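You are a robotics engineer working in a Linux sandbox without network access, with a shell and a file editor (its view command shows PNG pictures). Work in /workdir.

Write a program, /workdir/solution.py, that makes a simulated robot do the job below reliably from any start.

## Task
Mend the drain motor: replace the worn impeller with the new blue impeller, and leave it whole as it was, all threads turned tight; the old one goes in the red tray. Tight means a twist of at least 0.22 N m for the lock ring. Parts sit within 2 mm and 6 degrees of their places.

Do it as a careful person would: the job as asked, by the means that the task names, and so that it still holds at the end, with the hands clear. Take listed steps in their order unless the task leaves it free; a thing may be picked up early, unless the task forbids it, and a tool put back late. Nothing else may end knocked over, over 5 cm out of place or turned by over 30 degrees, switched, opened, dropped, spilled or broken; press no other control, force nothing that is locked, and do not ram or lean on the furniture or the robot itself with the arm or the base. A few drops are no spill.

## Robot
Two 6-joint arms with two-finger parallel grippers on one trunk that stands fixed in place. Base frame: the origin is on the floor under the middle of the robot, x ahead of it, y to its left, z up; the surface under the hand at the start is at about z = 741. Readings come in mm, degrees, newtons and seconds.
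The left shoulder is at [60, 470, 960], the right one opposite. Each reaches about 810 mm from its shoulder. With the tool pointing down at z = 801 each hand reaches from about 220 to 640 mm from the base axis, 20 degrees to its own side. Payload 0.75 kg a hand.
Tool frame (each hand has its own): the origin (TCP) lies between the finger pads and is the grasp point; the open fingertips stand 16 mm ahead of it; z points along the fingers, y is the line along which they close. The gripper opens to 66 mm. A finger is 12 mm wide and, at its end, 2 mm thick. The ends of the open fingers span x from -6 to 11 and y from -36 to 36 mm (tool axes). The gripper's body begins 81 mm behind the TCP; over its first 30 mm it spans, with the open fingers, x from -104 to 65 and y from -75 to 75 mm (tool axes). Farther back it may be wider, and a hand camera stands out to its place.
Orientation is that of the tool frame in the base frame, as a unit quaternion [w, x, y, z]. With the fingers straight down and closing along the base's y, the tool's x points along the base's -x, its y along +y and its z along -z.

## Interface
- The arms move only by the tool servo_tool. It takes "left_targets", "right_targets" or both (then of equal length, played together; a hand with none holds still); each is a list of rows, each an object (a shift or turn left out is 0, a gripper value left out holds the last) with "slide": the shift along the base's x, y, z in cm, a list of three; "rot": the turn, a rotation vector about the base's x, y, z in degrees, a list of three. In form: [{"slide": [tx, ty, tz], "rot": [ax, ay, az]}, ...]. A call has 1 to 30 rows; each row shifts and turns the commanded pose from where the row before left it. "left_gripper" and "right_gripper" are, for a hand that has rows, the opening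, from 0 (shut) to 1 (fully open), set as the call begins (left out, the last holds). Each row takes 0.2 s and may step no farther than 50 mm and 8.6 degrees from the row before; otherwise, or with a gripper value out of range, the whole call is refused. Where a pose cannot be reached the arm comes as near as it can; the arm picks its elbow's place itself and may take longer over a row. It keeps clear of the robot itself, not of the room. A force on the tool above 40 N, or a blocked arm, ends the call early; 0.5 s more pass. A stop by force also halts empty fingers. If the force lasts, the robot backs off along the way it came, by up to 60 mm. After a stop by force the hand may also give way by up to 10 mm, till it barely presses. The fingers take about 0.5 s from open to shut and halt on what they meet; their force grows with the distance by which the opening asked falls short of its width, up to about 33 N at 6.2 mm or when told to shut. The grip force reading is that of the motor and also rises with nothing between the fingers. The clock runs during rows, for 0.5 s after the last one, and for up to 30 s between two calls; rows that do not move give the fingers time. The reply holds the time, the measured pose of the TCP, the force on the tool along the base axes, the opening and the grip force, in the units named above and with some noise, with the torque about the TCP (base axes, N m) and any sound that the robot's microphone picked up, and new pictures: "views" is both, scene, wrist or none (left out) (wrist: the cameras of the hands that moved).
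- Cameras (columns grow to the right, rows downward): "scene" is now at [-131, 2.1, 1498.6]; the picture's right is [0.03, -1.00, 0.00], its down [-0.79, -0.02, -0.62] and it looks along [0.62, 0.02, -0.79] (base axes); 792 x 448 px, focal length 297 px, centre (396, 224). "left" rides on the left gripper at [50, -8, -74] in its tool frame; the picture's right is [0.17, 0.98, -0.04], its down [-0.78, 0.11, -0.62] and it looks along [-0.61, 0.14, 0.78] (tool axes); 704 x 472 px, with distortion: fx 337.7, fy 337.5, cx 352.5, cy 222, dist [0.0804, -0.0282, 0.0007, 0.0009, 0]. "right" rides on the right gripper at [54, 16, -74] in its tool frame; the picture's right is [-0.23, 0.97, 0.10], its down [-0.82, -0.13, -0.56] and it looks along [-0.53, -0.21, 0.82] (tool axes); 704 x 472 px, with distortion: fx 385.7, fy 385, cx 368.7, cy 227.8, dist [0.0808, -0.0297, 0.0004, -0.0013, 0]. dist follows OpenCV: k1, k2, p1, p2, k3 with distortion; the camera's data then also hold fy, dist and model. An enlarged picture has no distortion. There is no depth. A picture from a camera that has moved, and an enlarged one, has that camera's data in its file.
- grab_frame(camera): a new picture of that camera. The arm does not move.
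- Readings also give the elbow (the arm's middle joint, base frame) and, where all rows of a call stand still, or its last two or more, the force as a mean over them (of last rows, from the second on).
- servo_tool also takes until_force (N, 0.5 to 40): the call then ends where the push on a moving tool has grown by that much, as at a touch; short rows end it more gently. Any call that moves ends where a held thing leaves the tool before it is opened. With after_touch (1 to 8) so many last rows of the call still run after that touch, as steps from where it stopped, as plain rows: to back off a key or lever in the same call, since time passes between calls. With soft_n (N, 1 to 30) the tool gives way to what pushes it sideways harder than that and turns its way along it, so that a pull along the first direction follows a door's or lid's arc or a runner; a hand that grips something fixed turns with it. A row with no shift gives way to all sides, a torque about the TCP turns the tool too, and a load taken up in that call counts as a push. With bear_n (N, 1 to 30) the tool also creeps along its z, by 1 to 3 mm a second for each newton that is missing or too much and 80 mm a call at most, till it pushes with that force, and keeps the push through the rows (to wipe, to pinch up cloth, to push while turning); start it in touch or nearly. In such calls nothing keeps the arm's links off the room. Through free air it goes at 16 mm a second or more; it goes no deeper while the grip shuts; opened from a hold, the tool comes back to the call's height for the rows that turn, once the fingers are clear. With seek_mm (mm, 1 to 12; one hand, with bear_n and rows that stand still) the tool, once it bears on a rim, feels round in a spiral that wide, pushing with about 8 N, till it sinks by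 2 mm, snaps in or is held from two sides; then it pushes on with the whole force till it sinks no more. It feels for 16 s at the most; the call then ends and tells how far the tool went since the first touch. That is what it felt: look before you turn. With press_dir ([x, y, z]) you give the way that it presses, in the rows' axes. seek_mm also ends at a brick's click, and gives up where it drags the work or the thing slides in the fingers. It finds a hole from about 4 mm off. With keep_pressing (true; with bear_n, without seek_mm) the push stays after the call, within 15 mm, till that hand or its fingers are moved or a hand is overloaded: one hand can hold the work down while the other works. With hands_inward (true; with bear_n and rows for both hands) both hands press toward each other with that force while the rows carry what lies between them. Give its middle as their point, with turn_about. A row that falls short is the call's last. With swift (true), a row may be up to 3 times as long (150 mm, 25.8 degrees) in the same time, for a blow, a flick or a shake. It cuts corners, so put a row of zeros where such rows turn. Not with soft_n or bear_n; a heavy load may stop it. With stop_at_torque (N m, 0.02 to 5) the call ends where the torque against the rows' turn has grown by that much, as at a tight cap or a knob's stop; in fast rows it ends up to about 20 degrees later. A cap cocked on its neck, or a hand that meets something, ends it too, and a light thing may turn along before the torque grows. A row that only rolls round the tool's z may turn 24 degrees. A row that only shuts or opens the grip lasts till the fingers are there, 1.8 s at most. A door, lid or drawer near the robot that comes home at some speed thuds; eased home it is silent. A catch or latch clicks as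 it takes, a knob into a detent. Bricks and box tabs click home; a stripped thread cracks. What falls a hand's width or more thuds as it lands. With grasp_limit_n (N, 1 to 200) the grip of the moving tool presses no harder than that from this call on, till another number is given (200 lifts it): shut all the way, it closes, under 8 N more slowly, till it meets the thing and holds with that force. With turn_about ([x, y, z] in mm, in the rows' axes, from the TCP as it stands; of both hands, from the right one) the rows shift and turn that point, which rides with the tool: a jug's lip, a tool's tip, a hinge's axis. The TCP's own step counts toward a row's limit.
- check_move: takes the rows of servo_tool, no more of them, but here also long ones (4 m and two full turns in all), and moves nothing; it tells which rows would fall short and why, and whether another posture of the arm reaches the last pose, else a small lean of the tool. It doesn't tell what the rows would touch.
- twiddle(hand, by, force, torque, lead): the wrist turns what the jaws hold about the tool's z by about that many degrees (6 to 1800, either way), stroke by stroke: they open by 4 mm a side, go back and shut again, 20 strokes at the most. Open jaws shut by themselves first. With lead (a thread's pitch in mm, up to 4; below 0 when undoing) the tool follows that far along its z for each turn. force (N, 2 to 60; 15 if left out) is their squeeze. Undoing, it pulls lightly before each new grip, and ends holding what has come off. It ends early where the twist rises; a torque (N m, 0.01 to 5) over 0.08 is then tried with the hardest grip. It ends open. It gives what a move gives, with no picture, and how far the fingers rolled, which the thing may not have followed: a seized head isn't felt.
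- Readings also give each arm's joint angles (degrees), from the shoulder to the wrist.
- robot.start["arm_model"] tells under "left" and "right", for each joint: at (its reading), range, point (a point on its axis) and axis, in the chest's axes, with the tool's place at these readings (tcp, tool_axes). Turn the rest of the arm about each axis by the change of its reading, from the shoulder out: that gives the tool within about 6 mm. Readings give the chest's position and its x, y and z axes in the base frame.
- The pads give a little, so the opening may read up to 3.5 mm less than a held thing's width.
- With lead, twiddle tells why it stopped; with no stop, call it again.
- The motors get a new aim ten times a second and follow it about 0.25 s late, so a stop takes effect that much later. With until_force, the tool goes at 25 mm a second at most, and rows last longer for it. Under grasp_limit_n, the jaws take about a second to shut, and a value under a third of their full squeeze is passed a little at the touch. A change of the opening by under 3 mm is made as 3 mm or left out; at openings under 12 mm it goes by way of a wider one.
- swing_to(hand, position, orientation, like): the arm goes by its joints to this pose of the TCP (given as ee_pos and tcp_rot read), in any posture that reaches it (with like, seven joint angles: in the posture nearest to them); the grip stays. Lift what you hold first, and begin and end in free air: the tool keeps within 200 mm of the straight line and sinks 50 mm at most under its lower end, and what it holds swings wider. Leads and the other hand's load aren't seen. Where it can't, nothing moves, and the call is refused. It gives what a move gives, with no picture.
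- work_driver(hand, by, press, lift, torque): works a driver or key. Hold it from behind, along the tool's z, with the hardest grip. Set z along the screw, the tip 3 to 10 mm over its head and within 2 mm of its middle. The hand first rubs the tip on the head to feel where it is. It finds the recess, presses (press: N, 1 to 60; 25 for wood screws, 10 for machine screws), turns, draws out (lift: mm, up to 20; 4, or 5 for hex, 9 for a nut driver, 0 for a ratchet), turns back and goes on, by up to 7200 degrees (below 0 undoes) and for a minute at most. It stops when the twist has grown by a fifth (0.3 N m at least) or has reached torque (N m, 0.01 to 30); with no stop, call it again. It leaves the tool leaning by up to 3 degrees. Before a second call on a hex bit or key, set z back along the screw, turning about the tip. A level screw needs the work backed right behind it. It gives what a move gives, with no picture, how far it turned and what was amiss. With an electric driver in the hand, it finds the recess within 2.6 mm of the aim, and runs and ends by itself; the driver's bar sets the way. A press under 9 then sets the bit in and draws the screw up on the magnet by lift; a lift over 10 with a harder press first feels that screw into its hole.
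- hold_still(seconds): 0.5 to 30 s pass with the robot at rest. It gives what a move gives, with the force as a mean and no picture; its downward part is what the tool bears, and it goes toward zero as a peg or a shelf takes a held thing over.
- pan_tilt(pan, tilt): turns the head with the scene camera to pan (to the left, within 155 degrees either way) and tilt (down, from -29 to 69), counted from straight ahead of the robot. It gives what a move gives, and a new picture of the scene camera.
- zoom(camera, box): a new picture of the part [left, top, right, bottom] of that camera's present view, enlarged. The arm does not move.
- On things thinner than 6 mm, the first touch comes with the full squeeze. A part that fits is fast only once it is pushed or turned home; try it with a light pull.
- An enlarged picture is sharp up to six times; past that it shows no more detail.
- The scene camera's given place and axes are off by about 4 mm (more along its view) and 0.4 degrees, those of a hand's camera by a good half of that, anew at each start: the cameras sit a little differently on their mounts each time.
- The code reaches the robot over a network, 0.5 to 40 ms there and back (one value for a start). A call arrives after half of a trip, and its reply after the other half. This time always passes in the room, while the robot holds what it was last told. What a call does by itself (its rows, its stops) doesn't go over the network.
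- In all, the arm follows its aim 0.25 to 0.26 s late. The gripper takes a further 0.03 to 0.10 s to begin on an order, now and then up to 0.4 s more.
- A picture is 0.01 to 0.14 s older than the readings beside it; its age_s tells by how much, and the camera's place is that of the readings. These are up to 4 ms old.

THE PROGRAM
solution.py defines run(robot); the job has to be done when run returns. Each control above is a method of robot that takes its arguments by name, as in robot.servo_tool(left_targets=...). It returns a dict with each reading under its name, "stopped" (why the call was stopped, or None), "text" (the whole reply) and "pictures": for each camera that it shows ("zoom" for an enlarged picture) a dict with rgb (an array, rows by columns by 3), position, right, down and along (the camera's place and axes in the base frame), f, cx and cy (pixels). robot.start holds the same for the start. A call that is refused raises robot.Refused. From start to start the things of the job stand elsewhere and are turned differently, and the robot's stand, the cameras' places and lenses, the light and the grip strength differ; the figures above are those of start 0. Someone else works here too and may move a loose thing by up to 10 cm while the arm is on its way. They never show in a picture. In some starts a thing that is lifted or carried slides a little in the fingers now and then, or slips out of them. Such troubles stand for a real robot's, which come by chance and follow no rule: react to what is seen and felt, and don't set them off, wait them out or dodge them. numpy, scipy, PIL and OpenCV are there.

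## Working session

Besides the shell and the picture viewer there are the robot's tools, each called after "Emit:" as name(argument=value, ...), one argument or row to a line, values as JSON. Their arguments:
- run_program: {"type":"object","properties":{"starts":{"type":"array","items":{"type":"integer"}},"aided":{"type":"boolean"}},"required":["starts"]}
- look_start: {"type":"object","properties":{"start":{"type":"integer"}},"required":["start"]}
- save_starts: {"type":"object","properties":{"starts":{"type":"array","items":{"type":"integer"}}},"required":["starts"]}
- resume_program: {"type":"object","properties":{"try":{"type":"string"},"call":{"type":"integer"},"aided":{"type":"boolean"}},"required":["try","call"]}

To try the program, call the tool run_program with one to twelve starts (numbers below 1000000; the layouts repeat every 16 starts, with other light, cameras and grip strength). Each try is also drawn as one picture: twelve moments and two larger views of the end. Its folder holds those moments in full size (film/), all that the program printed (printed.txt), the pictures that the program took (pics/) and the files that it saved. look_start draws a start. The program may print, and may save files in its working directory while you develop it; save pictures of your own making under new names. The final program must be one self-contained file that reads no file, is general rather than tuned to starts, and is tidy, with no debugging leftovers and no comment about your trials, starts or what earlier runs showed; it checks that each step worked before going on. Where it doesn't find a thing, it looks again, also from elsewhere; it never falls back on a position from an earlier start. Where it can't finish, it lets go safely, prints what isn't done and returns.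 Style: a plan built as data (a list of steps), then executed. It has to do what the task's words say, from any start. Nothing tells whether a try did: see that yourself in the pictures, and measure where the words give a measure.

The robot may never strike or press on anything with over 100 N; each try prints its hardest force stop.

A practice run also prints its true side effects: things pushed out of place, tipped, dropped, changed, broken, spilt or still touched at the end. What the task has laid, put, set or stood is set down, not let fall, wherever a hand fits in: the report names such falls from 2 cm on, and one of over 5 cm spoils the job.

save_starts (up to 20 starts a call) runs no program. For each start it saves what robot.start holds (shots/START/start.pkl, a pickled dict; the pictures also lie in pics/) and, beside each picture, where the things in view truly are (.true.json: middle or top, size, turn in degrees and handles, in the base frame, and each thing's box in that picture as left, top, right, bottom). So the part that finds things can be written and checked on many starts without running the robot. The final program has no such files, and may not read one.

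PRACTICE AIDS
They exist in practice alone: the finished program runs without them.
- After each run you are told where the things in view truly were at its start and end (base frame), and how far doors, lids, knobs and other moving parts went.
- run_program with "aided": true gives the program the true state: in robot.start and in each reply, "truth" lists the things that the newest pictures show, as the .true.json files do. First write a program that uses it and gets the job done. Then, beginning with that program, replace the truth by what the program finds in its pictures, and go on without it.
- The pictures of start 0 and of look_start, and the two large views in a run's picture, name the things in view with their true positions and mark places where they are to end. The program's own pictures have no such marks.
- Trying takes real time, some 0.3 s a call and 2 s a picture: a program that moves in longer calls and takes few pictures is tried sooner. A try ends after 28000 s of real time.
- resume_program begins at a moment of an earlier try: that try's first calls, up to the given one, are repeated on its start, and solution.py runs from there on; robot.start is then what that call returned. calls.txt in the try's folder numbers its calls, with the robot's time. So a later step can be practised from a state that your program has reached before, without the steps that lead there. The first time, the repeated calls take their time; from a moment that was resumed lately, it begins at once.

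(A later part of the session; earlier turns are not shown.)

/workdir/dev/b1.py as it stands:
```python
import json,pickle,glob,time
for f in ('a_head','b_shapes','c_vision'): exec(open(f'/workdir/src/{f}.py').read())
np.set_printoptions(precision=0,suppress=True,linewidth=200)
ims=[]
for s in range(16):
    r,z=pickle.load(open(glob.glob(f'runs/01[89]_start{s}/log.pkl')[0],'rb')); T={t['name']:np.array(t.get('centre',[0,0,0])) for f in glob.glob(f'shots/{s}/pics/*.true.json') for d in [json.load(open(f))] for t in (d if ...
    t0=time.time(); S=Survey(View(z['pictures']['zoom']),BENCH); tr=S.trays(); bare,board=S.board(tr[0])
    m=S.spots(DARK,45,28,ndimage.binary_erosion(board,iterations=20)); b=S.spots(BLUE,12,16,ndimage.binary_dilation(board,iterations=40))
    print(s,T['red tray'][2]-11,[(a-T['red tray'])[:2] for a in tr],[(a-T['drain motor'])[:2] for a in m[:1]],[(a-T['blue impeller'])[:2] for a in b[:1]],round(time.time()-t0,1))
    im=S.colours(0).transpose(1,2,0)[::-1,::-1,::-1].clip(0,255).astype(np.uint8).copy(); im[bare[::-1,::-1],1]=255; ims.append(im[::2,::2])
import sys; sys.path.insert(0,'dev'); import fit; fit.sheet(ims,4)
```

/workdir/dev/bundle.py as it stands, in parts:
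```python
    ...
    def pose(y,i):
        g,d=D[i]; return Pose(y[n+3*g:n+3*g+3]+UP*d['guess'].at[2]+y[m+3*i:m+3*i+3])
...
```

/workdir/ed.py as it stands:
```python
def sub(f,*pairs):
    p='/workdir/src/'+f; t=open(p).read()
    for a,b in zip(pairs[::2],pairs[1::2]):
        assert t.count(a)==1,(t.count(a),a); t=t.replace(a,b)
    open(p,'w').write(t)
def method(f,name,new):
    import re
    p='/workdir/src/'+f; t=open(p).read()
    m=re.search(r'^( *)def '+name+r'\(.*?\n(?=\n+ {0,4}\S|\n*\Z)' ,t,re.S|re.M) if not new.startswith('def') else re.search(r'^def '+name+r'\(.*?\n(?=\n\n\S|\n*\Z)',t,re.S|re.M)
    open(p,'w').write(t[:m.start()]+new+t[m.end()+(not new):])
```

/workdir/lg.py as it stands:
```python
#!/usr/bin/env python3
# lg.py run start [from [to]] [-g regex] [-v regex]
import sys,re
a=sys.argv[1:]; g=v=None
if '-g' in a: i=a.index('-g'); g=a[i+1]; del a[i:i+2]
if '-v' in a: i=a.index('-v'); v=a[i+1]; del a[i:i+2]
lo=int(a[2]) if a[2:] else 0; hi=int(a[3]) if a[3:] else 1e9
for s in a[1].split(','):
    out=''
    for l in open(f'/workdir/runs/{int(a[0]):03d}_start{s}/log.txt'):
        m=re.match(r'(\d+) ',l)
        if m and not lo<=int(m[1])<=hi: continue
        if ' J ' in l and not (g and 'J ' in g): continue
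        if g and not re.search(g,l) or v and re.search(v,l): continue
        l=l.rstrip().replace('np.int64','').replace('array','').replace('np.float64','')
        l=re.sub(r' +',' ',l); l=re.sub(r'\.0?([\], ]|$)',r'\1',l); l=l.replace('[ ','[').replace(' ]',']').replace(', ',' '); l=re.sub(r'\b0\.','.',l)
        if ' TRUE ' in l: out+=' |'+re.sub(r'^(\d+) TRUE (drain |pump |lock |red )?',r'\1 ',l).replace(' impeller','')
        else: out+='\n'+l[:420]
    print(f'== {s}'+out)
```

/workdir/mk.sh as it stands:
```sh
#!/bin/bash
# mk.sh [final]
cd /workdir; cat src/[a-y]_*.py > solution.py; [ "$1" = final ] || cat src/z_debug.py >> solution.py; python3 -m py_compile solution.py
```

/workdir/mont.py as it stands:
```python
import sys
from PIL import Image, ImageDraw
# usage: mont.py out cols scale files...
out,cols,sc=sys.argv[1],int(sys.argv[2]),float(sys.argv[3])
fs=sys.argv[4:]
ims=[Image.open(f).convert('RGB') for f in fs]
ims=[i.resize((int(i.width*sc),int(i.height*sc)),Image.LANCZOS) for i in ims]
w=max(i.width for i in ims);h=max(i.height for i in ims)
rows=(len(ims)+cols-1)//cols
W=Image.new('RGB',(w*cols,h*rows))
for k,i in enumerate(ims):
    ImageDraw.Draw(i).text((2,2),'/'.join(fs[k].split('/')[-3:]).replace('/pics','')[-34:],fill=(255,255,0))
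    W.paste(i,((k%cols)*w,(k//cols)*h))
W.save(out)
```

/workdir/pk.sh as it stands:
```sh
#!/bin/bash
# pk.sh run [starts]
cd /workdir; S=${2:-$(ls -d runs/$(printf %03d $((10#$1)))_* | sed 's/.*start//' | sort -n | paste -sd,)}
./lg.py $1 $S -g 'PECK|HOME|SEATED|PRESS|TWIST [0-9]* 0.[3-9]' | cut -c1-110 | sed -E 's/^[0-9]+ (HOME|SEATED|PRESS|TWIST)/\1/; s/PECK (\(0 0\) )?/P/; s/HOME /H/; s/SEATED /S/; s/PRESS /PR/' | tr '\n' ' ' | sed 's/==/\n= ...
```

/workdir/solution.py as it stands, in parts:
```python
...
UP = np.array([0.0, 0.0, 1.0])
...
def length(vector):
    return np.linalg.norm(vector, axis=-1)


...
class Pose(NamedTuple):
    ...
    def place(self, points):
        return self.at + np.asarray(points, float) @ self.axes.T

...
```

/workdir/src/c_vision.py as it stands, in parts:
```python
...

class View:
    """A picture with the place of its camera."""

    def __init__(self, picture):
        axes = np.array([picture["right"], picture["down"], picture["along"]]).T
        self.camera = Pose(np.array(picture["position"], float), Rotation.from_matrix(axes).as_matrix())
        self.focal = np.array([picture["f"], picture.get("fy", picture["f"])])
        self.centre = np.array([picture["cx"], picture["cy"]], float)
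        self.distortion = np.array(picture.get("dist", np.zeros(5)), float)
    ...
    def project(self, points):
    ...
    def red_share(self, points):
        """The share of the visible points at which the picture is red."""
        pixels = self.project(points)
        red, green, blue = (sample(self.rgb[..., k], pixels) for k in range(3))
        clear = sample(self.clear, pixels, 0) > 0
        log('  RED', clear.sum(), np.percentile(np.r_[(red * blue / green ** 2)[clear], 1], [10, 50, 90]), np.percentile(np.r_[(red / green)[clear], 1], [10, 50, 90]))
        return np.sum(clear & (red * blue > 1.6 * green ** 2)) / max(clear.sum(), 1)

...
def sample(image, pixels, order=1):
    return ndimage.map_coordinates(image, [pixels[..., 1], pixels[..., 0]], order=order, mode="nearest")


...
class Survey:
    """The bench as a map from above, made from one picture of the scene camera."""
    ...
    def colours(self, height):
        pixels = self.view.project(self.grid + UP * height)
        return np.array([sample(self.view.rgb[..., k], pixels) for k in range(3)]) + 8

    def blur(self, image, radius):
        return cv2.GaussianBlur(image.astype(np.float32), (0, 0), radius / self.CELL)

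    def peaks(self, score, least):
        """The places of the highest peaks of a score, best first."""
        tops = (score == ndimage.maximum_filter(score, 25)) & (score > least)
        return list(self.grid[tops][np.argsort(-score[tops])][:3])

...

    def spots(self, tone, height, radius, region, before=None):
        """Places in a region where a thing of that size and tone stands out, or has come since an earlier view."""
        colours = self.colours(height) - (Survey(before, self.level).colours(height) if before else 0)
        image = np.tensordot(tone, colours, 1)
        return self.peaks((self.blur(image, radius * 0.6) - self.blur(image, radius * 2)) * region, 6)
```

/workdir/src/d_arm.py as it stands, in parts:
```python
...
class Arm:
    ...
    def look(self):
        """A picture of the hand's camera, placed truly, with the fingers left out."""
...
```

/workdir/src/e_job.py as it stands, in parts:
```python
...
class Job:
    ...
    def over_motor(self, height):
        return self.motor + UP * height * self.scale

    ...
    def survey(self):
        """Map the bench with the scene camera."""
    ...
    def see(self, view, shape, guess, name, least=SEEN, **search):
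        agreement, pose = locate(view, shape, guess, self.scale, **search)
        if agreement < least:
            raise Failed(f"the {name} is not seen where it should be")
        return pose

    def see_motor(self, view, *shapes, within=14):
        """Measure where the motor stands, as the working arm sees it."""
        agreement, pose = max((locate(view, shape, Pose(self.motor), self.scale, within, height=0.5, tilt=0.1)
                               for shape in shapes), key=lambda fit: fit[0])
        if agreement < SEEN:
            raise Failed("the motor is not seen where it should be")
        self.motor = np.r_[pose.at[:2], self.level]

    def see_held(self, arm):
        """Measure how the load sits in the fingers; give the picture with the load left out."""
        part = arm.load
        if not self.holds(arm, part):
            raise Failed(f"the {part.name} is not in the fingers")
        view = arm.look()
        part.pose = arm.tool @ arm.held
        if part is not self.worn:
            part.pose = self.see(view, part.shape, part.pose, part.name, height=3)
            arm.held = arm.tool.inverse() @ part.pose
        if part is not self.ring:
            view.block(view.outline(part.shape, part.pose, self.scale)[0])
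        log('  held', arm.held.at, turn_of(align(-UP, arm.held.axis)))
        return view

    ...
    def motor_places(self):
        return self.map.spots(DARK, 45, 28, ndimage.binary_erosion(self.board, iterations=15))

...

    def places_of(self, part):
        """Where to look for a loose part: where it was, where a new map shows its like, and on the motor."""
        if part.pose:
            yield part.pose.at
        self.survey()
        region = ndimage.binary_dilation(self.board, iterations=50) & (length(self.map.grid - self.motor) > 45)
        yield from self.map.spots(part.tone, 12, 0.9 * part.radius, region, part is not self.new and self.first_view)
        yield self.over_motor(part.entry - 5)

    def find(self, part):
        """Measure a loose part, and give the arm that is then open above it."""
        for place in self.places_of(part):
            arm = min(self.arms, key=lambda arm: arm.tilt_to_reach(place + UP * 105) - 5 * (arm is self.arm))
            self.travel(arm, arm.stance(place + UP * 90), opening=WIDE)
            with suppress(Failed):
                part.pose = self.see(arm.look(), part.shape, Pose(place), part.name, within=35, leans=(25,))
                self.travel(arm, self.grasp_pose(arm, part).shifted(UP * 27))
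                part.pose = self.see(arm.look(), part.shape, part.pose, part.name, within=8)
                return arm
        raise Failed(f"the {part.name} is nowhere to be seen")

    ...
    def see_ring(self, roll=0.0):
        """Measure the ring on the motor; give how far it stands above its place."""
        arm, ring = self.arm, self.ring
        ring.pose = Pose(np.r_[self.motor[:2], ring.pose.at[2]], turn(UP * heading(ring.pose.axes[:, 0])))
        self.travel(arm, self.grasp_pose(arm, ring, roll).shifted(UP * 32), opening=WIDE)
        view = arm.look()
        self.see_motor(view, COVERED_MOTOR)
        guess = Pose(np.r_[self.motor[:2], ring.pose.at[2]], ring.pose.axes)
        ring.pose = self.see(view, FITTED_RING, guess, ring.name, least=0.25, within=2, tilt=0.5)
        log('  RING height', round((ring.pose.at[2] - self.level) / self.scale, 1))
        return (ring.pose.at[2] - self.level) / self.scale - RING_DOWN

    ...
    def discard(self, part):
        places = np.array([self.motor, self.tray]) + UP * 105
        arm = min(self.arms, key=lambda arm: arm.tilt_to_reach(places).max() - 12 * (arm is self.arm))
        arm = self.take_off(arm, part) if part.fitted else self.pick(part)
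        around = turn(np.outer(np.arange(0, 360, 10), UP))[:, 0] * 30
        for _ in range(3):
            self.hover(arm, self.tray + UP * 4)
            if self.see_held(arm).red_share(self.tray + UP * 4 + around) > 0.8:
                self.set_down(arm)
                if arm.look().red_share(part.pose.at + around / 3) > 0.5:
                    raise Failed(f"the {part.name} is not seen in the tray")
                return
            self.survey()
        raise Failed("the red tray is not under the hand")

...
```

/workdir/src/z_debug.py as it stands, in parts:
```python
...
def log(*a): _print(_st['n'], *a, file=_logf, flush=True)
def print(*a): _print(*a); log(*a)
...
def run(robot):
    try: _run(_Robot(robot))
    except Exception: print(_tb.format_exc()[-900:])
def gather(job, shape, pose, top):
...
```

Emit:
run_program(
  starts=[1,4,7,11,12,13,14,15],
  aided=true,
)

```text
start 1: the program ran to its end; ended at 263 s after 123 calls; force stops 0; side effects: none; picture: runs/035_start1/film.png
truly, at the start (base frame, mm): drain motor middle [389.0, 30.0, 798.0], turned -96.0 degrees; blue impeller middle [538.0, -71.0, 780.0], turned -11.0 degrees; pump cover middle [389.0, 30.0, 845.0], turned -96.0 degrees; lock ring middle [389.0, 30.0, 831.0], turned -96.0 degrees; worn impeller middle [389.0, 30.0, 829.0], turned -96.0 degrees; scrap top [378.0, -160.0, 768.0], turned -104.0 degrees; red tray middle [378.0, -160.0, 775.0], turned -104.0 degrees; drain motor parts board middle [440.0, 49.0, 763.0], turned -106.0 degrees; drain motor leaflet middle [744.0, 40.0, 886.0], turned -100.0 degrees
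truly, at the end (base frame, mm): drain motor middle [389.0, 30.0, 798.0], turned -96.0 degrees; blue impeller middle [538.0, -71.0, 780.0], turned -11.0 degrees; pump cover middle [389.0, 30.0, 845.0], turned -96.0 degrees; lock ring middle [477.0, 134.0, 772.0], turned 125.0 degrees; worn impeller middle [389.0, 30.0, 829.0], turned -96.0 degrees; scrap top [378.0, -159.0, 768.0], turned -104.0 degrees; drain motor parts board middle [440.0, 49.0, 763.0], turned -106.0 degrees; red tray middle [378.0, -159.0, 775.0], turned -104.0 degrees; drain motor leaflet middle [744.0, 40.0, 886.0], turned -100.0 degrees
File "solution.py", line 1225, in run
    try: _run(_Robot(robot))
         ~~~~^^^^^^^^^^^^^^^
  File "solution.py", line 1174, in run
    while steps and carry_out(job, steps[0]):
                    ~~~~~~~~~^^^^^^^^^^^^^^^
  File "solution.py", line 1164, in carry_out
    if succeeds(job, step.words, step.action, *step.arguments):
       ~~~~~~~~^^^^^^^^^^^^^^^^^^^^^^^^^^^^^^^^^^^^^^^^^^^^^^^
  File "solution.py", line 1154, in succeeds
    action(*arguments)
    ~~~~~~^^^^^^^^^^^^
  File "solution.py", line 1046, in set_aside
    self.put_aside(self.take_off(self.arm, part) if part.fitted else self.pick(part))
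                   ~~~~~~~~~~~~~^^^^^^^^^^^^^^^^
  File "solution.py", line 975, in take_off
    part.pose = motor @ Pose(UP * part.seat * self.scale)
                ~~~~~~^~~~~~~~~~~~~~~~~~~~~~~~~~~~~~~~~~~
TypeError: unsupported operand type(s) for @: 'NoneType' and 'Pose'

start 4: the program ran to its end; ended at 224 s after 106 calls; force stops 0; side effects: none; picture: runs/035_start4/film.png
truly, at the start (base frame, mm): drain motor middle [397.0, 197.0, 799.0], turned -76.0 degrees; blue impeller middle [576.0, -1.0, 781.0], turned 150.0 degrees; pump cover middle [397.0, 197.0, 845.0], turned -76.0 degrees; lock ring middle [397.0, 197.0, 831.0], turned -76.0 degrees; worn impeller middle [397.0, 197.0, 830.0], turned -76.0 degrees; scrap top [433.0, -13.0, 769.0], turned -174.0 degrees; red tray middle [433.0, -13.0, 776.0], turned -174.0 degrees; drain motor parts board middle [444.0, 189.0, 765.0], turned -86.0 degrees; drain motor leaflet middle [742.0, 106.0, 887.0], turned -95.0 degrees
truly, at the end (base frame, mm): drain motor middle [398.0, 198.0, 799.0], turned -77.0 degrees; blue impeller middle [576.0, -1.0, 781.0], turned 150.0 degrees; pump cover middle [398.0, 197.0, 845.0], turned -76.0 degrees; lock ring middle [417.0, 331.0, 773.0], turned -126.0 degrees; worn impeller middle [398.0, 198.0, 830.0], turned -77.0 degrees; scrap top [433.0, -13.0, 769.0], turned -174.0 degrees; drain motor parts board middle [444.0, 189.0, 765.0], turned -86.0 degrees; red tray middle [433.0, -13.0, 776.0], turned -174.0 degrees; drain motor leaflet middle [742.0, 106.0, 887.0], turned -95.0 degrees
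File "solution.py", line 1225, in run
    try: _run(_Robot(robot))
         ~~~~^^^^^^^^^^^^^^^
  File "solution.py", line 1174, in run
    while steps and carry_out(job, steps[0]):
                    ~~~~~~~~~^^^^^^^^^^^^^^^
  File "solution.py", line 1164, in carry_out
    if succeeds(job, step.words, step.action, *step.arguments):
       ~~~~~~~~^^^^^^^^^^^^^^^^^^^^^^^^^^^^^^^^^^^^^^^^^^^^^^^
  File "solution.py", line 1154, in succeeds
    action(*arguments)
    ~~~~~~^^^^^^^^^^^^
  File "solution.py", line 1046, in set_aside
    self.put_aside(self.take_off(self.arm, part) if part.fitted else self.pick(part))
                   ~~~~~~~~~~~~~^^^^^^^^^^^^^^^^
  File "solution.py", line 975, in take_off
    part.pose = motor @ Pose(UP * part.seat * self.scale)
                ~~~~~~^~~~~~~~~~~~~~~~~~~~~~~~~~~~~~~~~~~
TypeError: unsupported operand type(s) for @: 'NoneType' and 'Pose'

start 7: the program ran to its end; ended at 217 s after 105 calls; force stops 0; side effects: none; picture: runs/035_start7/film.png
truly, at the start (base frame, mm): drain motor middle [408.0, 80.0, 788.0], turned -73.0 degrees; blue impeller middle [558.0, 50.0, 766.0], turned -22.0 degrees; pump cover middle [408.0, 80.0, 835.0], turned -73.0 degrees; lock ring middle [408.0, 80.0, 821.0], turned -73.0 degrees; worn impeller middle [408.0, 80.0, 820.0], turned -73.0 degrees; scrap top [366.0, -63.0, 758.0], turned -10.0 degrees; red tray middle [366.0, -63.0, 765.0], turned -10.0 degrees; drain motor parts board middle [412.0, 116.0, 753.0], turned -99.0 degrees
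truly, at the end (base frame, mm): drain motor middle [408.0, 80.0, 788.0], turned -73.0 degrees; blue impeller middle [559.0, 50.0, 766.0], turned -22.0 degrees; pump cover middle [409.0, 80.0, 835.0], turned -73.0 degrees; lock ring middle [371.0, 208.0, 762.0], turned -144.0 degrees; worn impeller middle [408.0, 80.0, 820.0], turned -73.0 degrees; scrap top [366.0, -63.0, 758.0], turned -10.0 degrees; drain motor parts board middle [412.0, 116.0, 753.0], turned -99.0 degrees; red tray middle [366.0, -63.0, 765.0], turned -10.0 degrees; drain motor leaflet middle [724.0, 63.0, 876.0], turned -106.0 degrees
File "solution.py", line 1225, in run
    try: _run(_Robot(robot))
         ~~~~^^^^^^^^^^^^^^^
  File "solution.py", line 1174, in run
    while steps and carry_out(job, steps[0]):
                    ~~~~~~~~~^^^^^^^^^^^^^^^
  File "solution.py", line 1164, in carry_out
    if succeeds(job, step.words, step.action, *step.arguments):
       ~~~~~~~~^^^^^^^^^^^^^^^^^^^^^^^^^^^^^^^^^^^^^^^^^^^^^^^
  File "solution.py", line 1154, in succeeds
    action(*arguments)
    ~~~~~~^^^^^^^^^^^^
  File "solution.py", line 1046, in set_aside
    self.put_aside(self.take_off(self.arm, part) if part.fitted else self.pick(part))
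                   ~~~~~~~~~~~~~^^^^^^^^^^^^^^^^
  File "solution.py", line 975, in take_off
    part.pose = motor @ Pose(UP * part.seat * self.scale)
                ~~~~~~^~~~~~~~~~~~~~~~~~~~~~~~~~~~~~~~~~~
TypeError: unsupported operand type(s) for @: 'NoneType' and 'Pose'

start 11: the program ran to its end; ended at 250 s after 117 calls; force stops 0; side effects: none; picture: runs/035_start11/film.png
truly, at the start (base frame, mm): drain motor middle [352.0, 206.0, 801.0], turned -127.0 degrees; blue impeller middle [500.0, -27.0, 782.0], turned -162.0 degrees; pump cover middle [352.0, 206.0, 850.0], turned -127.0 degrees; lock ring middle [352.0, 206.0, 835.0], turned -127.0 degrees; scrap top [369.0, -29.0, 769.0], turned 126.0 degrees; red tray middle [369.0, -29.0, 776.0], turned 126.0 degrees; drain motor parts board middle [393.0, 175.0, 764.0], turned -82.0 degrees; drain motor leaflet middle [699.0, 91.0, 887.0], turned -80.0 degrees
truly, at the end (base frame, mm): drain motor middle [353.0, 209.0, 801.0], turned -130.0 degrees; blue impeller middle [500.0, -27.0, 782.0], turned -162.0 degrees; pump cover middle [353.0, 208.0, 850.0], turned -130.0 degrees; lock ring middle [478.0, 156.0, 773.0], turned 98.0 degrees; worn impeller middle [353.0, 209.0, 834.0], turned -130.0 degrees; scrap top [369.0, -29.0, 769.0], turned 126.0 degrees; drain motor parts board middle [393.0, 175.0, 764.0], turned -82.0 degrees; red tray middle [369.0, -29.0, 776.0], turned 126.0 degrees; drain motor leaflet middle [699.0, 91.0, 887.0], turned -80.0 degrees
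File "solution.py", line 1225, in run
    try: _run(_Robot(robot))
         ~~~~^^^^^^^^^^^^^^^
  File "solution.py", line 1174, in run
    while steps and carry_out(job, steps[0]):
                    ~~~~~~~~~^^^^^^^^^^^^^^^
  File "solution.py", line 1164, in carry_out
    if succeeds(job, step.words, step.action, *step.arguments):
       ~~~~~~~~^^^^^^^^^^^^^^^^^^^^^^^^^^^^^^^^^^^^^^^^^^^^^^^
  File "solution.py", line 1154, in succeeds
    action(*arguments)
    ~~~~~~^^^^^^^^^^^^
  File "solution.py", line 1046, in set_aside
    self.put_aside(self.take_off(self.arm, part) if part.fitted else self.pick(part))
                   ~~~~~~~~~~~~~^^^^^^^^^^^^^^^^
  File "solution.py", line 975, in take_off
    part.pose = motor @ Pose(UP * part.seat * self.scale)
                ~~~~~~^~~~~~~~~~~~~~~~~~~~~~~~~~~~~~~~~~~
TypeError: unsupported operand type(s) for @: 'NoneType' and 'Pose'

start 12: the program ran to its end; ended at 275 s after 137 calls; force stops 0; side effects: none; picture: runs/035_start12/film.png
truly, at the start (base frame, mm): drain motor middle [425.0, 3.0, 783.0], turned -89.0 degrees; blue impeller middle [471.0, -171.0, 765.0], turned 171.0 degrees; pump cover middle [425.0, 3.0, 830.0], turned -89.0 degrees; lock ring middle [425.0, 3.0, 816.0], turned -89.0 degrees; scrap top [370.0, -128.0, 753.0], turned -32.0 degrees; drain motor parts board middle [384.0, 4.0, 748.0], turned -92.0 degrees; red tray middle [370.0, -128.0, 760.0], turned -32.0 degrees
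truly, at the end (base frame, mm): drain motor middle [399.0, 36.0, 783.0], turned -90.0 degrees; blue impeller middle [471.0, -170.0, 765.0], turned 171.0 degrees; pump cover middle [400.0, 36.0, 830.0], turned -89.0 degrees; lock ring middle [397.0, 171.0, 757.0], turned -148.0 degrees; worn impeller middle [399.0, 36.0, 815.0], turned -90.0 degrees; scrap top [369.0, -128.0, 753.0], turned -32.0 degrees; drain motor parts board middle [384.0, 4.0, 748.0], turned -92.0 degrees; red tray middle [369.0, -128.0, 760.0], turned -32.0 degrees; drain motor leaflet middle [666.0, -31.0, 871.0], turned -95.0 degrees
File "solution.py", line 1225, in run
    try: _run(_Robot(robot))
         ~~~~^^^^^^^^^^^^^^^
  File "solution.py", line 1174, in run
    while steps and carry_out(job, steps[0]):
                    ~~~~~~~~~^^^^^^^^^^^^^^^
  File "solution.py", line 1164, in carry_out
    if succeeds(job, step.words, step.action, *step.arguments):
       ~~~~~~~~^^^^^^^^^^^^^^^^^^^^^^^^^^^^^^^^^^^^^^^^^^^^^^^
  File "solution.py", line 1154, in succeeds
    action(*arguments)
    ~~~~~~^^^^^^^^^^^^
  File "solution.py", line 1046, in set_aside
    self.put_aside(self.take_off(self.arm, part) if part.fitted else self.pick(part))
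                   ~~~~~~~~~~~~~^^^^^^^^^^^^^^^^
  File "solution.py", line 975, in take_off
    part.pose = motor @ Pose(UP * part.seat * self.scale)
                ~~~~~~^~~~~~~~~~~~~~~~~~~~~~~~~~~~~~~~~~~
TypeError: unsupported operand type(s) for @: 'NoneType' and 'Pose'

start 13: the program ran to its end; ended at 272 s after 129 calls; force stops 0; side effects: none; picture: runs/035_start13/film.png
truly, at the start (base frame, mm): drain motor middle [410.0, 37.0, 798.0], turned -118.0 degrees; blue impeller middle [474.0, -167.0, 779.0], turned 167.0 degrees; pump cover middle [410.0, 37.0, 846.0], turned -118.0 degrees; lock ring middle [410.0, 37.0, 832.0], turned -118.0 degrees; scrap top [323.0, -224.0, 766.0], turned 91.0 degrees; red tray middle [323.0, -224.0, 773.0], turned 91.0 degrees; drain motor parts board middle [400.0, -14.0, 762.0], turned -99.0 degrees; drain motor leaflet middle [675.0, -143.0, 884.0], turned -99.0 degrees
truly, at the end (base frame, mm): drain motor middle [407.0, 41.0, 798.0], turned -120.0 degrees; blue impeller middle [474.0, -167.0, 779.0], turned 167.0 degrees; pump cover middle [408.0, 41.0, 846.0], turned -119.0 degrees; lock ring middle [442.0, 164.0, 771.0], turned 99.0 degrees; worn impeller middle [407.0, 41.0, 830.0], turned -120.0 degrees; scrap top [323.0, -224.0, 766.0], turned 91.0 degrees; drain motor parts board middle [400.0, -14.0, 762.0], turned -99.0 degrees; red tray middle [323.0, -224.0, 773.0], turned 91.0 degrees; drain motor leaflet middle [675.0, -143.0, 884.0], turned -99.0 degrees
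File "solution.py", line 1225, in run
    try: _run(_Robot(robot))
         ~~~~^^^^^^^^^^^^^^^
  File "solution.py", line 1174, in run
    while steps and carry_out(job, steps[0]):
                    ~~~~~~~~~^^^^^^^^^^^^^^^
  File "solution.py", line 1164, in carry_out
    if succeeds(job, step.words, step.action, *step.arguments):
       ~~~~~~~~^^^^^^^^^^^^^^^^^^^^^^^^^^^^^^^^^^^^^^^^^^^^^^^
  File "solution.py", line 1154, in succeeds
    action(*arguments)
    ~~~~~~^^^^^^^^^^^^
  File "solution.py", line 1046, in set_aside
    self.put_aside(self.take_off(self.arm, part) if part.fitted else self.pick(part))
                   ~~~~~~~~~~~~~^^^^^^^^^^^^^^^^
  File "solution.py", line 975, in take_off
    part.pose = motor @ Pose(UP * part.seat * self.scale)
                ~~~~~~^~~~~~~~~~~~~~~~~~~~~~~~~~~~~~~~~~~
TypeError: unsupported operand type(s) for @: 'NoneType' and 'Pose'

start 14: the program ran to its end; ended at 211 s after 105 calls; force stops 0; side effects: none; picture: runs/035_start14/film.png
truly, at the start (base frame, mm): drain motor middle [421.0, 207.0, 798.0], turned -105.0 degrees; blue impeller middle [477.0, 131.0, 780.0], turned 140.0 degrees; pump cover middle [421.0, 207.0, 844.0], turned -105.0 degrees; lock ring middle [421.0, 207.0, 830.0], turned -105.0 degrees; scrap top [381.0, 76.0, 768.0], turned 93.0 degrees; red tray middle [381.0, 76.0, 775.0], turned 93.0 degrees; drain motor leaflet middle [613.0, 356.0, 887.0], turned -71.0 degrees; drain motor parts board middle [360.0, 242.0, 764.0], turned -75.0 degrees
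truly, at the end (base frame, mm): drain motor middle [421.0, 207.0, 798.0], turned -105.0 degrees; blue impeller middle [477.0, 131.0, 780.0], turned 140.0 degrees; pump cover middle [421.0, 207.0, 844.0], turned -105.0 degrees; lock ring middle [390.0, 333.0, 772.0], turned -157.0 degrees; worn impeller middle [421.0, 207.0, 829.0], turned -105.0 degrees; scrap top [381.0, 76.0, 768.0], turned 93.0 degrees; drain motor parts board middle [360.0, 242.0, 764.0], turned -75.0 degrees; red tray middle [381.0, 76.0, 775.0], turned 93.0 degrees; drain motor leaflet middle [613.0, 356.0, 887.0], turned -71.0 degrees
File "solution.py", line 1225, in run
    try: _run(_Robot(robot))
         ~~~~^^^^^^^^^^^^^^^
  File "solution.py", line 1174, in run
    while steps and carry_out(job, steps[0]):
                    ~~~~~~~~~^^^^^^^^^^^^^^^
  File "solution.py", line 1164, in carry_out
    if succeeds(job, step.words, step.action, *step.arguments):
       ~~~~~~~~^^^^^^^^^^^^^^^^^^^^^^^^^^^^^^^^^^^^^^^^^^^^^^^
  File "solution.py", line 1154, in succeeds
    action(*arguments)
    ~~~~~~^^^^^^^^^^^^
  File "solution.py", line 1046, in set_aside
    self.put_aside(self.take_off(self.arm, part) if part.fitted else self.pick(part))
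                   ~~~~~~~~~~~~~^^^^^^^^^^^^^^^^
  File "solution.py", line 975, in take_off
    part.pose = motor @ Pose(UP * part.seat * self.scale)
                ~~~~~~^~~~~~~~~~~~~~~~~~~~~~~~~~~~~~~~~~~
TypeError: unsupported operand type(s) for @: 'NoneType' and 'Pose'

start 15: the program ran to its end; ended at 262 s after 120 calls; force stops 0; side effects: none; picture: runs/035_start15/film.png
truly, at the start (base frame, mm): drain motor middle [453.0, 111.0, 785.0], turned -118.0 degrees; blue impeller middle [617.0, 104.0, 767.0], turned 61.0 degrees; pump cover middle [453.0, 111.0, 833.0], turned -118.0 degrees; lock ring middle [453.0, 111.0, 819.0], turned -118.0 degrees; scrap top [477.0, -61.0, 754.0], turned 8.0 degrees; red tray middle [477.0, -61.0, 761.0], turned 8.0 degrees; drain motor parts board middle [475.0, 135.0, 749.0], turned -81.0 degrees
truly, at the end (base frame, mm): drain motor middle [452.0, 111.0, 785.0], turned -118.0 degrees; blue impeller middle [617.0, 104.0, 767.0], turned 61.0 degrees; pump cover middle [453.0, 111.0, 833.0], turned -118.0 degrees; lock ring middle [413.0, 242.0, 758.0], turned 102.0 degrees; worn impeller middle [452.0, 111.0, 818.0], turned -118.0 degrees; scrap top [477.0, -61.0, 754.0], turned 8.0 degrees; drain motor parts board middle [475.0, 135.0, 749.0], turned -81.0 degrees; red tray middle [477.0, -61.0, 761.0], turned 8.0 degrees; drain motor leaflet middle [770.0, 184.0, 872.0], turned -76.0 degrees
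File "solution.py", line 1225, in run
    try: _run(_Robot(robot))
         ~~~~^^^^^^^^^^^^^^^
  File "solution.py", line 1174, in run
    while steps and carry_out(job, steps[0]):
                    ~~~~~~~~~^^^^^^^^^^^^^^^
  File "solution.py", line 1164, in carry_out
    if succeeds(job, step.words, step.action, *step.arguments):
       ~~~~~~~~^^^^^^^^^^^^^^^^^^^^^^^^^^^^^^^^^^^^^^^^^^^^^^^
  File "solution.py", line 1154, in succeeds
    action(*arguments)
    ~~~~~~^^^^^^^^^^^^
  File "solution.py", line 1046, in set_aside
    self.put_aside(self.take_off(self.arm, part) if part.fitted else self.pick(part))
                   ~~~~~~~~~~~~~^^^^^^^^^^^^^^^^
  File "solution.py", line 975, in take_off
    part.pose = motor @ Pose(UP * part.seat * self.scale)
                ~~~~~~^~~~~~~~~~~~~~~~~~~~~~~~~~~~~~~~~~~
TypeError: unsupported operand type(s) for @: 'NoneType' and 'Pose'
```

```bash
cd /workdir && ./pk.sh 35
```

```text
== 1 
== 4 
== 7 
== 11 
== 12 
== 13 
== 14 
== 15 
```

```bash
cd /workdir && cat > /tmp/e.py <<'E'
import sys; sys.path.insert(0,'/workdir')
from ed import *
sub('e_job.py',"        self.motor = np.r_[pose.at[:2], self.level]\n","        self.motor = np.r_[pose.at[:2], self.level]\n        return Pose(self.motor)\n")
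sub('z_debug.py',"print(_tb.format_exc()[-900:])","log(_tb.format_exc()); print(_tb.format_exc()[-130:])")
E
python3 /tmp/e.py; ./mk.sh; ./lg.py 035 1,11,13,15 -g 'RING height|pull_off' | sed -E 's/move pull_off l \[[0-9. ]* ([0-9.]*)\] at \[[0-9. ]* ([0-9.]*)\]/\1>\2/; s/ w 5.*//; s/^[0-9]+ //; s/RING height/H/' | tr '\n' ';' | sed 's/==/\n==/g'
```

```text
== 1;H 62.8;H 64.5;H 65.9;H 67.6;851.1>848.3 F -5;854.1>848.3 F -6;857.1>848.4 F -7;848.1>848.2 F 0;H 69.4;854.2>851.6 F -3;857.2>854.4 F -3;860.2>859.2 F -4;900.2>902 F -4;
== 11;H 62.5;H 64;H 65.8;H 67.3;857>854.2 F -7;860>854.3 F -9;863>854.9 F -12;854>854.5 F 2;H 69.1;860>858.6 F -3;863>861.3 F -3;866>863.3 F -2;869>867.8 F -2;907.7>905.2 F -4;
== 13;H 63.5;H 64.8;H 66.3;849.6>846.7 F -7;852.6>846.7 F -7;855.6>847.5 F -9;846.6>846.9 F 0;H 68.2;852.6>849.6 F -3;855.6>849.7 F -6;858.6>849.7 F -7;849.6>849.6 F 0;H 69.6;847.3>845.7 F -3;850.3>848.9 F -3;853.3>851.3 F -3;856.3>856.2 F -2;894.7>898.8 F -3;
== 15;H 62.2;H 63.7;H 65.4;H 66.7;835.8>832.8 F -5;838.8>832.8 F -6;841.8>832.9 F -8;832.8>832.8 F -1;H 68.3;837.5>836.2 F -3;840.5>837.8 F -4;843.5>840.5 F -2;846.5>844.6 F -4;885.6>883.1 F -5;
```

Emit:
run_program(
  starts=[1,7],
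  aided=true,
)

```text
start 1: the program ran to its end; ended at 1189 s after 710 calls; force stops 0; side effects: none; picture: runs/036_start1/film.png
truly, at the start (base frame, mm): drain motor middle [389.0, 30.0, 798.0], turned -96.0 degrees; blue impeller middle [538.0, -71.0, 780.0], turned -11.0 degrees; pump cover middle [389.0, 30.0, 845.0], turned -96.0 degrees; lock ring middle [389.0, 30.0, 831.0], turned -96.0 degrees; worn impeller middle [389.0, 30.0, 829.0], turned -96.0 degrees; scrap top [378.0, -160.0, 768.0], turned -104.0 degrees; red tray middle [378.0, -160.0, 775.0], turned -104.0 degrees; drain motor parts board middle [440.0, 49.0, 763.0], turned -106.0 degrees; drain motor leaflet middle [744.0, 40.0, 886.0], turned -100.0 degrees
truly, at the end (base frame, mm): drain motor middle [388.0, 35.0, 798.0], turned -99.0 degrees; blue impeller middle [388.0, 34.0, 829.0], turned -18.0 degrees; pump cover middle [388.0, 34.0, 845.0], turned -95.0 degrees; lock ring middle [388.0, 35.0, 831.0], turned -83.0 degrees; worn impeller middle [378.0, -149.0, 784.0], turned -108.0 degrees; scrap top [378.0, -159.0, 768.0], turned -104.0 degrees; red tray middle [378.0, -159.0, 775.0], turned -104.0 degrees
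Trouble in 'lift off the pump cover and set it aside': the left arm stopped in row 8 (left hand): the held thing left the tool; the commanded pose is now the measured one
Trouble in 'push the blue impeller onto the shaft': the blue impeller is nowhere to be seen
The drain motor is mended.

start 7: the program ran to its end; ended at 977 s after 586 calls; force stops 0; side effects: none; picture: runs/036_start7/film.png
truly, at the start (base frame, mm): drain motor middle [408.0, 80.0, 788.0], turned -73.0 degrees; blue impeller middle [558.0, 50.0, 766.0], turned -22.0 degrees; pump cover middle [408.0, 80.0, 835.0], turned -73.0 degrees; lock ring middle [408.0, 80.0, 821.0], turned -73.0 degrees; worn impeller middle [408.0, 80.0, 820.0], turned -73.0 degrees; scrap top [366.0, -63.0, 758.0], turned -10.0 degrees; red tray middle [366.0, -63.0, 765.0], turned -10.0 degrees; drain motor parts board middle [412.0, 116.0, 753.0], turned -99.0 degrees
truly, at the end (base frame, mm): drain motor middle [405.0, 76.0, 788.0], turned -73.0 degrees; blue impeller middle [406.0, 76.0, 820.0], turned -36.0 degrees; pump cover middle [405.0, 77.0, 835.0], turned -69.0 degrees; lock ring middle [405.0, 76.0, 821.0], turned 163.0 degrees; worn impeller middle [367.0, -69.0, 774.0], turned -85.0 degrees; scrap top [366.0, -64.0, 758.0], turned -10.0 degrees; drain motor parts board middle [412.0, 116.0, 753.0], turned -99.0 degrees; red tray middle [366.0, -64.0, 765.0], turned -10.0 degrees
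The drain motor is mended.
```

```bash
cd /workdir && python3 -c "
from ed import *
sub('e_job.py','if height < 4 and stroke < 3:','if height < 5.8 and stroke < 4:')"; ./pk.sh 36; ./lg.py 036 1 225 340 -g 'fit|TRUE blue|Trouble|STEP' | cut -c1-200
```

```text
== 1 332 P[.8 .2 -4.2] H[.7 .3 .4] PR[.9 -.2 .9] 18.3 386 P[-.4 .6 -5.2] H[.9 .5 .8] S[.3 -.4 .3] 0 432 P[.4 -.2 -4.3] H[.6 -.1 2.3] TWIST 126 .52 
== 7 232 P[.9 .3 -3.5] H[0 -0 5.5] PR[1.2 .6 -.1] 18 283 P[.8 -.2 -4.5] H[1.9 -.6 -.1] S[.1 -1.1 .2] .2 326 P[-.6 .2 -6.2] H[-.5 .2 .6] TWIST 262 .56 
== 1
227 STEP push the blue impeller onto the shaft
236 fit 35 Fingers .76 [520.8 -63.4 852.8] d [1.2 1 .2] tilt [-113.5 126.8]
236 fit 36 NEW_IMPELLER .59 [536.7 -72 760.2] d [14.7 -8 -4.8] tilt [1.5 1.2] |237 blue [490 -12 780] -11 0
238 fit 37 Fingers .66 [538 -74.6 817.5] d [.8 1.1 -0] tilt [-106.9 129.1]
238 fit 38 NEW_IMPELLER .00 [536.7 -72 760.2] d [0 0 0] tilt [1.5 1.2]
245 fit 39 NEW_IMPELLER .16 [404.2 149.1 735.4] d [22.2 -14.9 -29.6] tilt [1.2 -.5]
252 fit 40 Fingers .80 [368.4 -142.8 854.5] d [.9 1.4 .1] tilt [164.3 -73.4]
252 fit 41 NEW_IMPELLER .29 [374.8 -150.6 769.7] d [6.8 -8.6 4.7] tilt [20 -10]
259 fit 42 NEW_IMPELLER .28 [383.3 16.7 824] d [-5.7 -23.2 -5.5] tilt [10.9 -18.2]
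259 Trouble in 'push the blue impeller onto the shaft': the blue impeller is nowhere to be seen
259 STEP free the hands and look again
271 fit 43 COVERED_MOTOR .14 [384.2 44.4 765] d [-4.8 4.5 -0] tilt [0 0]
271 fit 44 OPEN_MOTOR .28 [388.6 39.2 764.8] d [-.4 -.7 -.2] tilt [-0 -0]
271 fit 45 BARE_MOTOR .53 [388.7 39.4 764.9] d [-.3 -.5 -.1] tilt [-0 0]
271 STEP push the blue impeller onto the shaft
278 fit 46 Fingers .69 [538.9 -69.2 854.1] d [.9 1.1 -.1] tilt [-107.8 127.3]
278 fit 47 NEW_IMPELLER .13 [560.3 -59.1 768.1] d [23.6 12.9 7.9] tilt [-17.8 -17.6]
287 fit 48 NEW_IMPELLER .59 [491.5 -6.7 763.9] d [15.5 -.7 -1.1] tilt [-.4 -.7]
289 fit 49 NEW_IMPELLER .61 [491.8 -5.8 765.2] d [.3 .8 1.3] tilt [-1 -1] |295 blue [488 -11 790] -11 1
296 fit 50 NEW_IMPELLER .71 [490.6 -4.4 776.6] d [.4 -.1 1.3] tilt [-1.4 -1.2] |297 blue [490 -11 892] -10 0 |298 blue [490 -12 893] -10 1 |299 blue [507 182 895] 4 2 |300 blue [504 177 810] 3 2 |301 
313 fit 51 NEW_IMPELLER .62 [505.8 178.1 765.2] d [-.1 -4.2 -1.5] tilt [-.3 -.7]
315 fit 52 NEW_IMPELLER .58 [505.9 178.6 765.8] d [.1 .6 .6] tilt [-.4 -.9] |319 blue [504 176 797] 3 0
320 fit 53 NEW_IMPELLER .73 [504.6 179.1 783.7] d [.1 -.3 1.1] tilt [-.6 -1.3] |321 blue [504 176 892] 3 0 |322 blue [505 176 892] 3 0 |323 blue [398 15 895] -16 1 |324 blue [404 17 861] -16 1
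325 fit 54 NEW_IMPELLER .73 [404.6 20.9 848.2] d [-.1 -.1 -.2] tilt [.2 .2]
325 fit 55 BARE_MOTOR .59 [389 39.4 765.5] d [.3 -0 .5] tilt [-0 0] |326 blue [389 37 857] -16 1 |327 blue [388 37 852] -16 1 |328 blue [389 35 851] -16 1 |329 blue [388 35 851] -16 1 |330 blue [390 3
333 move fit l [389.9 37.8 857.7] at [390.3 37.4 860.7] F 3 w 11.2 |334 blue [389 35 841] -16 1
334 move fit l [389.6 38.1 854.7] at [390.2 37.7 858.3] F 6 w 11.2 |335 blue [389 35 840] -16 0
335 move fit l [389.4 38.3 851.7] at [390.1 37.6 857.2] F 7 w 11.2 |336 blue [389 35 837] -16 0
336 move fit l [389.2 38.4 848.7] at [390.2 37.7 854.6] F 7 w 11.2 |337 blue [388 35 834] -16 1
337 move fit l [389 38.6 845.7] at [389.7 37.9 851.1] F 4 w 11.2 |338 blue [389 35 832] -16 0
338 move fit l [389.2 38.5 842.7] at [390.3 37.8 849.3] F 7 w 11.2 |339 blue [389 35 829] -16 0
339 move fit l [388.9 38.5 839.7] at [390.3 37.6 846.5] F 7 w 11.2
340 move fit l [388.6 38.7 836.7] at [390.4 37.6 846.4] F 13 w 11.2
```

```bash
cd /workdir && ls runs/036_start1/pics/*zoom.png | tr '\n' ' '; ./lg.py 036 1 237 244 -g 'move|TEXT|TRUE blue' | cut -c1-150; python3 mont.py pics/m.png 2 0.8 runs/036_start1/pics/{30,31,32,33,34,35,36,37}*_zoom.png 2>/dev/null || python3 mont.py pics/m.png 2 0.8 $(ls runs/036_start1/pics/*_zoom.png | tail -3 | head -2)
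```

```text
runs/036_start1/pics/007_zoom.png runs/036_start1/pics/033_zoom.png runs/036_start1/pics/186_zoom.png runs/036_start1/pics/270_zoom.png runs/036_start1/pics/307_zoom.png runs/036_start1/pics/323_zoom.png == 1 |237 blue [490 -12 780] -11 0
237 move travel r [537.3 -72.6 820.6] at [538.3 -74.7 817.8] F 2 w 66
239 move rise r [538.2 -74.6 915] at [537.5 -75.4 904.1] F -4 w 66
241 move stand_aside r [330 -441.8 1000] at [326.2 -440.4 1003.3] F 2 w 66
243 move travel l [382 164 870] at [380.7 163.2 869.1] F 0 w 38.1
244 move travel l [382 164 855] at [381.3 164.7 852.9] F 3 w 66
```

View /workdir/pics/m.png

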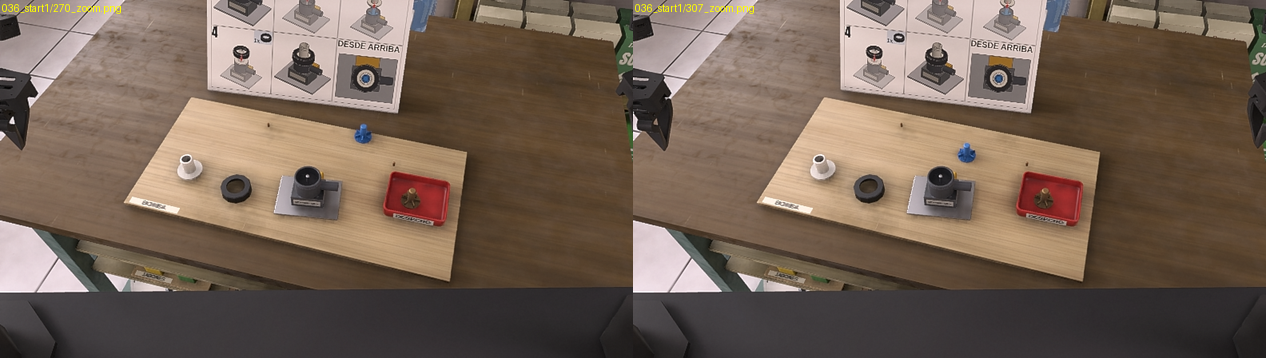

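```bash
cd /workdir && cat > /tmp/e.py <<'E'
import sys; sys.path.insert(0,'/workdir')
from ed import *
method('c_vision.py','red_share','''    def share(self, is_coloured, points):
        """The share of the visible points at which the picture has a colour."""
        pixels = self.project(points)
        clear = sample(self.clear, pixels, 0) > 0
        return np.sum(clear & is_coloured(*(sample(self.rgb[..., k], pixels) for k in range(3)))) / max(clear.sum(), 1)
''')
sub('c_vision.py',"class View:",'''def is_red(red, green, blue):
    return (red * blue > 1.6 * green ** 2) & (red > 1.6 * blue)


def is_blue(red, green, blue):
    return (blue > 1.35 * red) & (green > red)


class View:''',"[np.argsort(-score[tops])][:3])","[np.argsort(-score[tops])][:6])",
"    def spots(self",'''    def blue_spots(self, region):
        return self.peaks(self.blur(is_blue(*self.colours(12)), 10) * region, 0.3)

    def spots(self''')
method('e_job.py','places_of','''    def places_of(self, part):
        """Where to look for a loose part: where it was, where new maps show its like, and on the motor."""
        if part.pose:
            yield part.pose.at
        known = [self.motor] + [other.pose.at for other in self.parts if other is not part and other.pose]
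        for _ in range(4):
            self.survey()
            off_board = ndimage.distance_transform_edt(~self.board) * Survey.CELL
            spots = self.map.blue_spots(off_board < 45) if part is self.new else []
            spots += self.map.spots(part.tone, 12, 0.9 * part.radius, off_board < 110, self.first_view)
            spots = [spot for spot in spots if length((known - spot)[:, :2]).min() > 25]
            if not spots:
                break
            known.append(spots[0])
            yield spots[0]
        yield self.over_motor(part.entry - 5)
''')
sub('e_job.py',".red_share(self.tray",".share(is_red, self.tray",".red_share(part.pose",".share(is_red, part.pose",
"ndimage.binary_erosion(self.board, iterations=15))","ndimage.binary_erosion(self.board, iterations=15))[:3]",
"""                part.pose = self.see(arm.look(), part.shape, part.pose, part.name, within=8)
                return arm
""","""                view = arm.look()
                part.pose = self.see(view, part.shape, part.pose, part.name, within=8)
                if (view.share(is_blue, part.pose.place(np.outer(range(5, 30), UP))) > 0.5) == (part is self.new):
                    return arm
""")
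E
python3 /tmp/e.py; sed -i 's/b=S.spots(BLUE,12,16,ndimage.binary_dilation(board,iterations=40))/ob=ndimage.distance_transform_edt(~board)*2; b=S.blue_spots(ob<45); sc=S.blur(is_blue(*S.colours(12)),10); near=length(S.grid-T["blue impeller"])<45; print(s,len(b),"%.2f %.2f %d"%(sc[near].max(),sc[~near\&(ob<45)].max(),ob[near][sc[near].argmax()]),end=" | "); continue/; s/^import sys; sys.path.*//' dev/b1.py; python3 dev/b1.py; ./mk.sh
```

```text
0 1 0.81 0.08 0 | 1 1 0.81 0.14 0 | 2 1 0.80 0.04 0 | 3 1 0.74 0.04 4 | 4 1 0.78 0.28 0 | 5 1 0.83 0.14 0 | 6 1 0.80 0.04 0 | 7 1 0.73 0.05 4 | 8 1 0.71 0.09 4 | 9 1 0.72 0.11 2 | 10 1 0.79 0.37 0 | 11 1 0.83 0.16 0 | 12 1 0.79 0.07 0 | 13 1 0.81 0.35 0 | 14 1 0.77 0.35 0 | 15 1 0.81 0.08 0 | 
```

```bash
cd /workdir && python3 -c "
from ed import *
sub('e_job.py','if (view.share(is_blue, part.pose.place(np.outer(range(5, 30), UP))) > 0.5) == (part is self.new):','if part is not self.new or view.share(is_blue, part.pose.place(np.outer(range(5, 30), UP))) > 0.3:')
sub('c_vision.py','10) * region, 0.3)','10) * region, 0.4)')"; ./mk.sh
```

```text
(no output)
```

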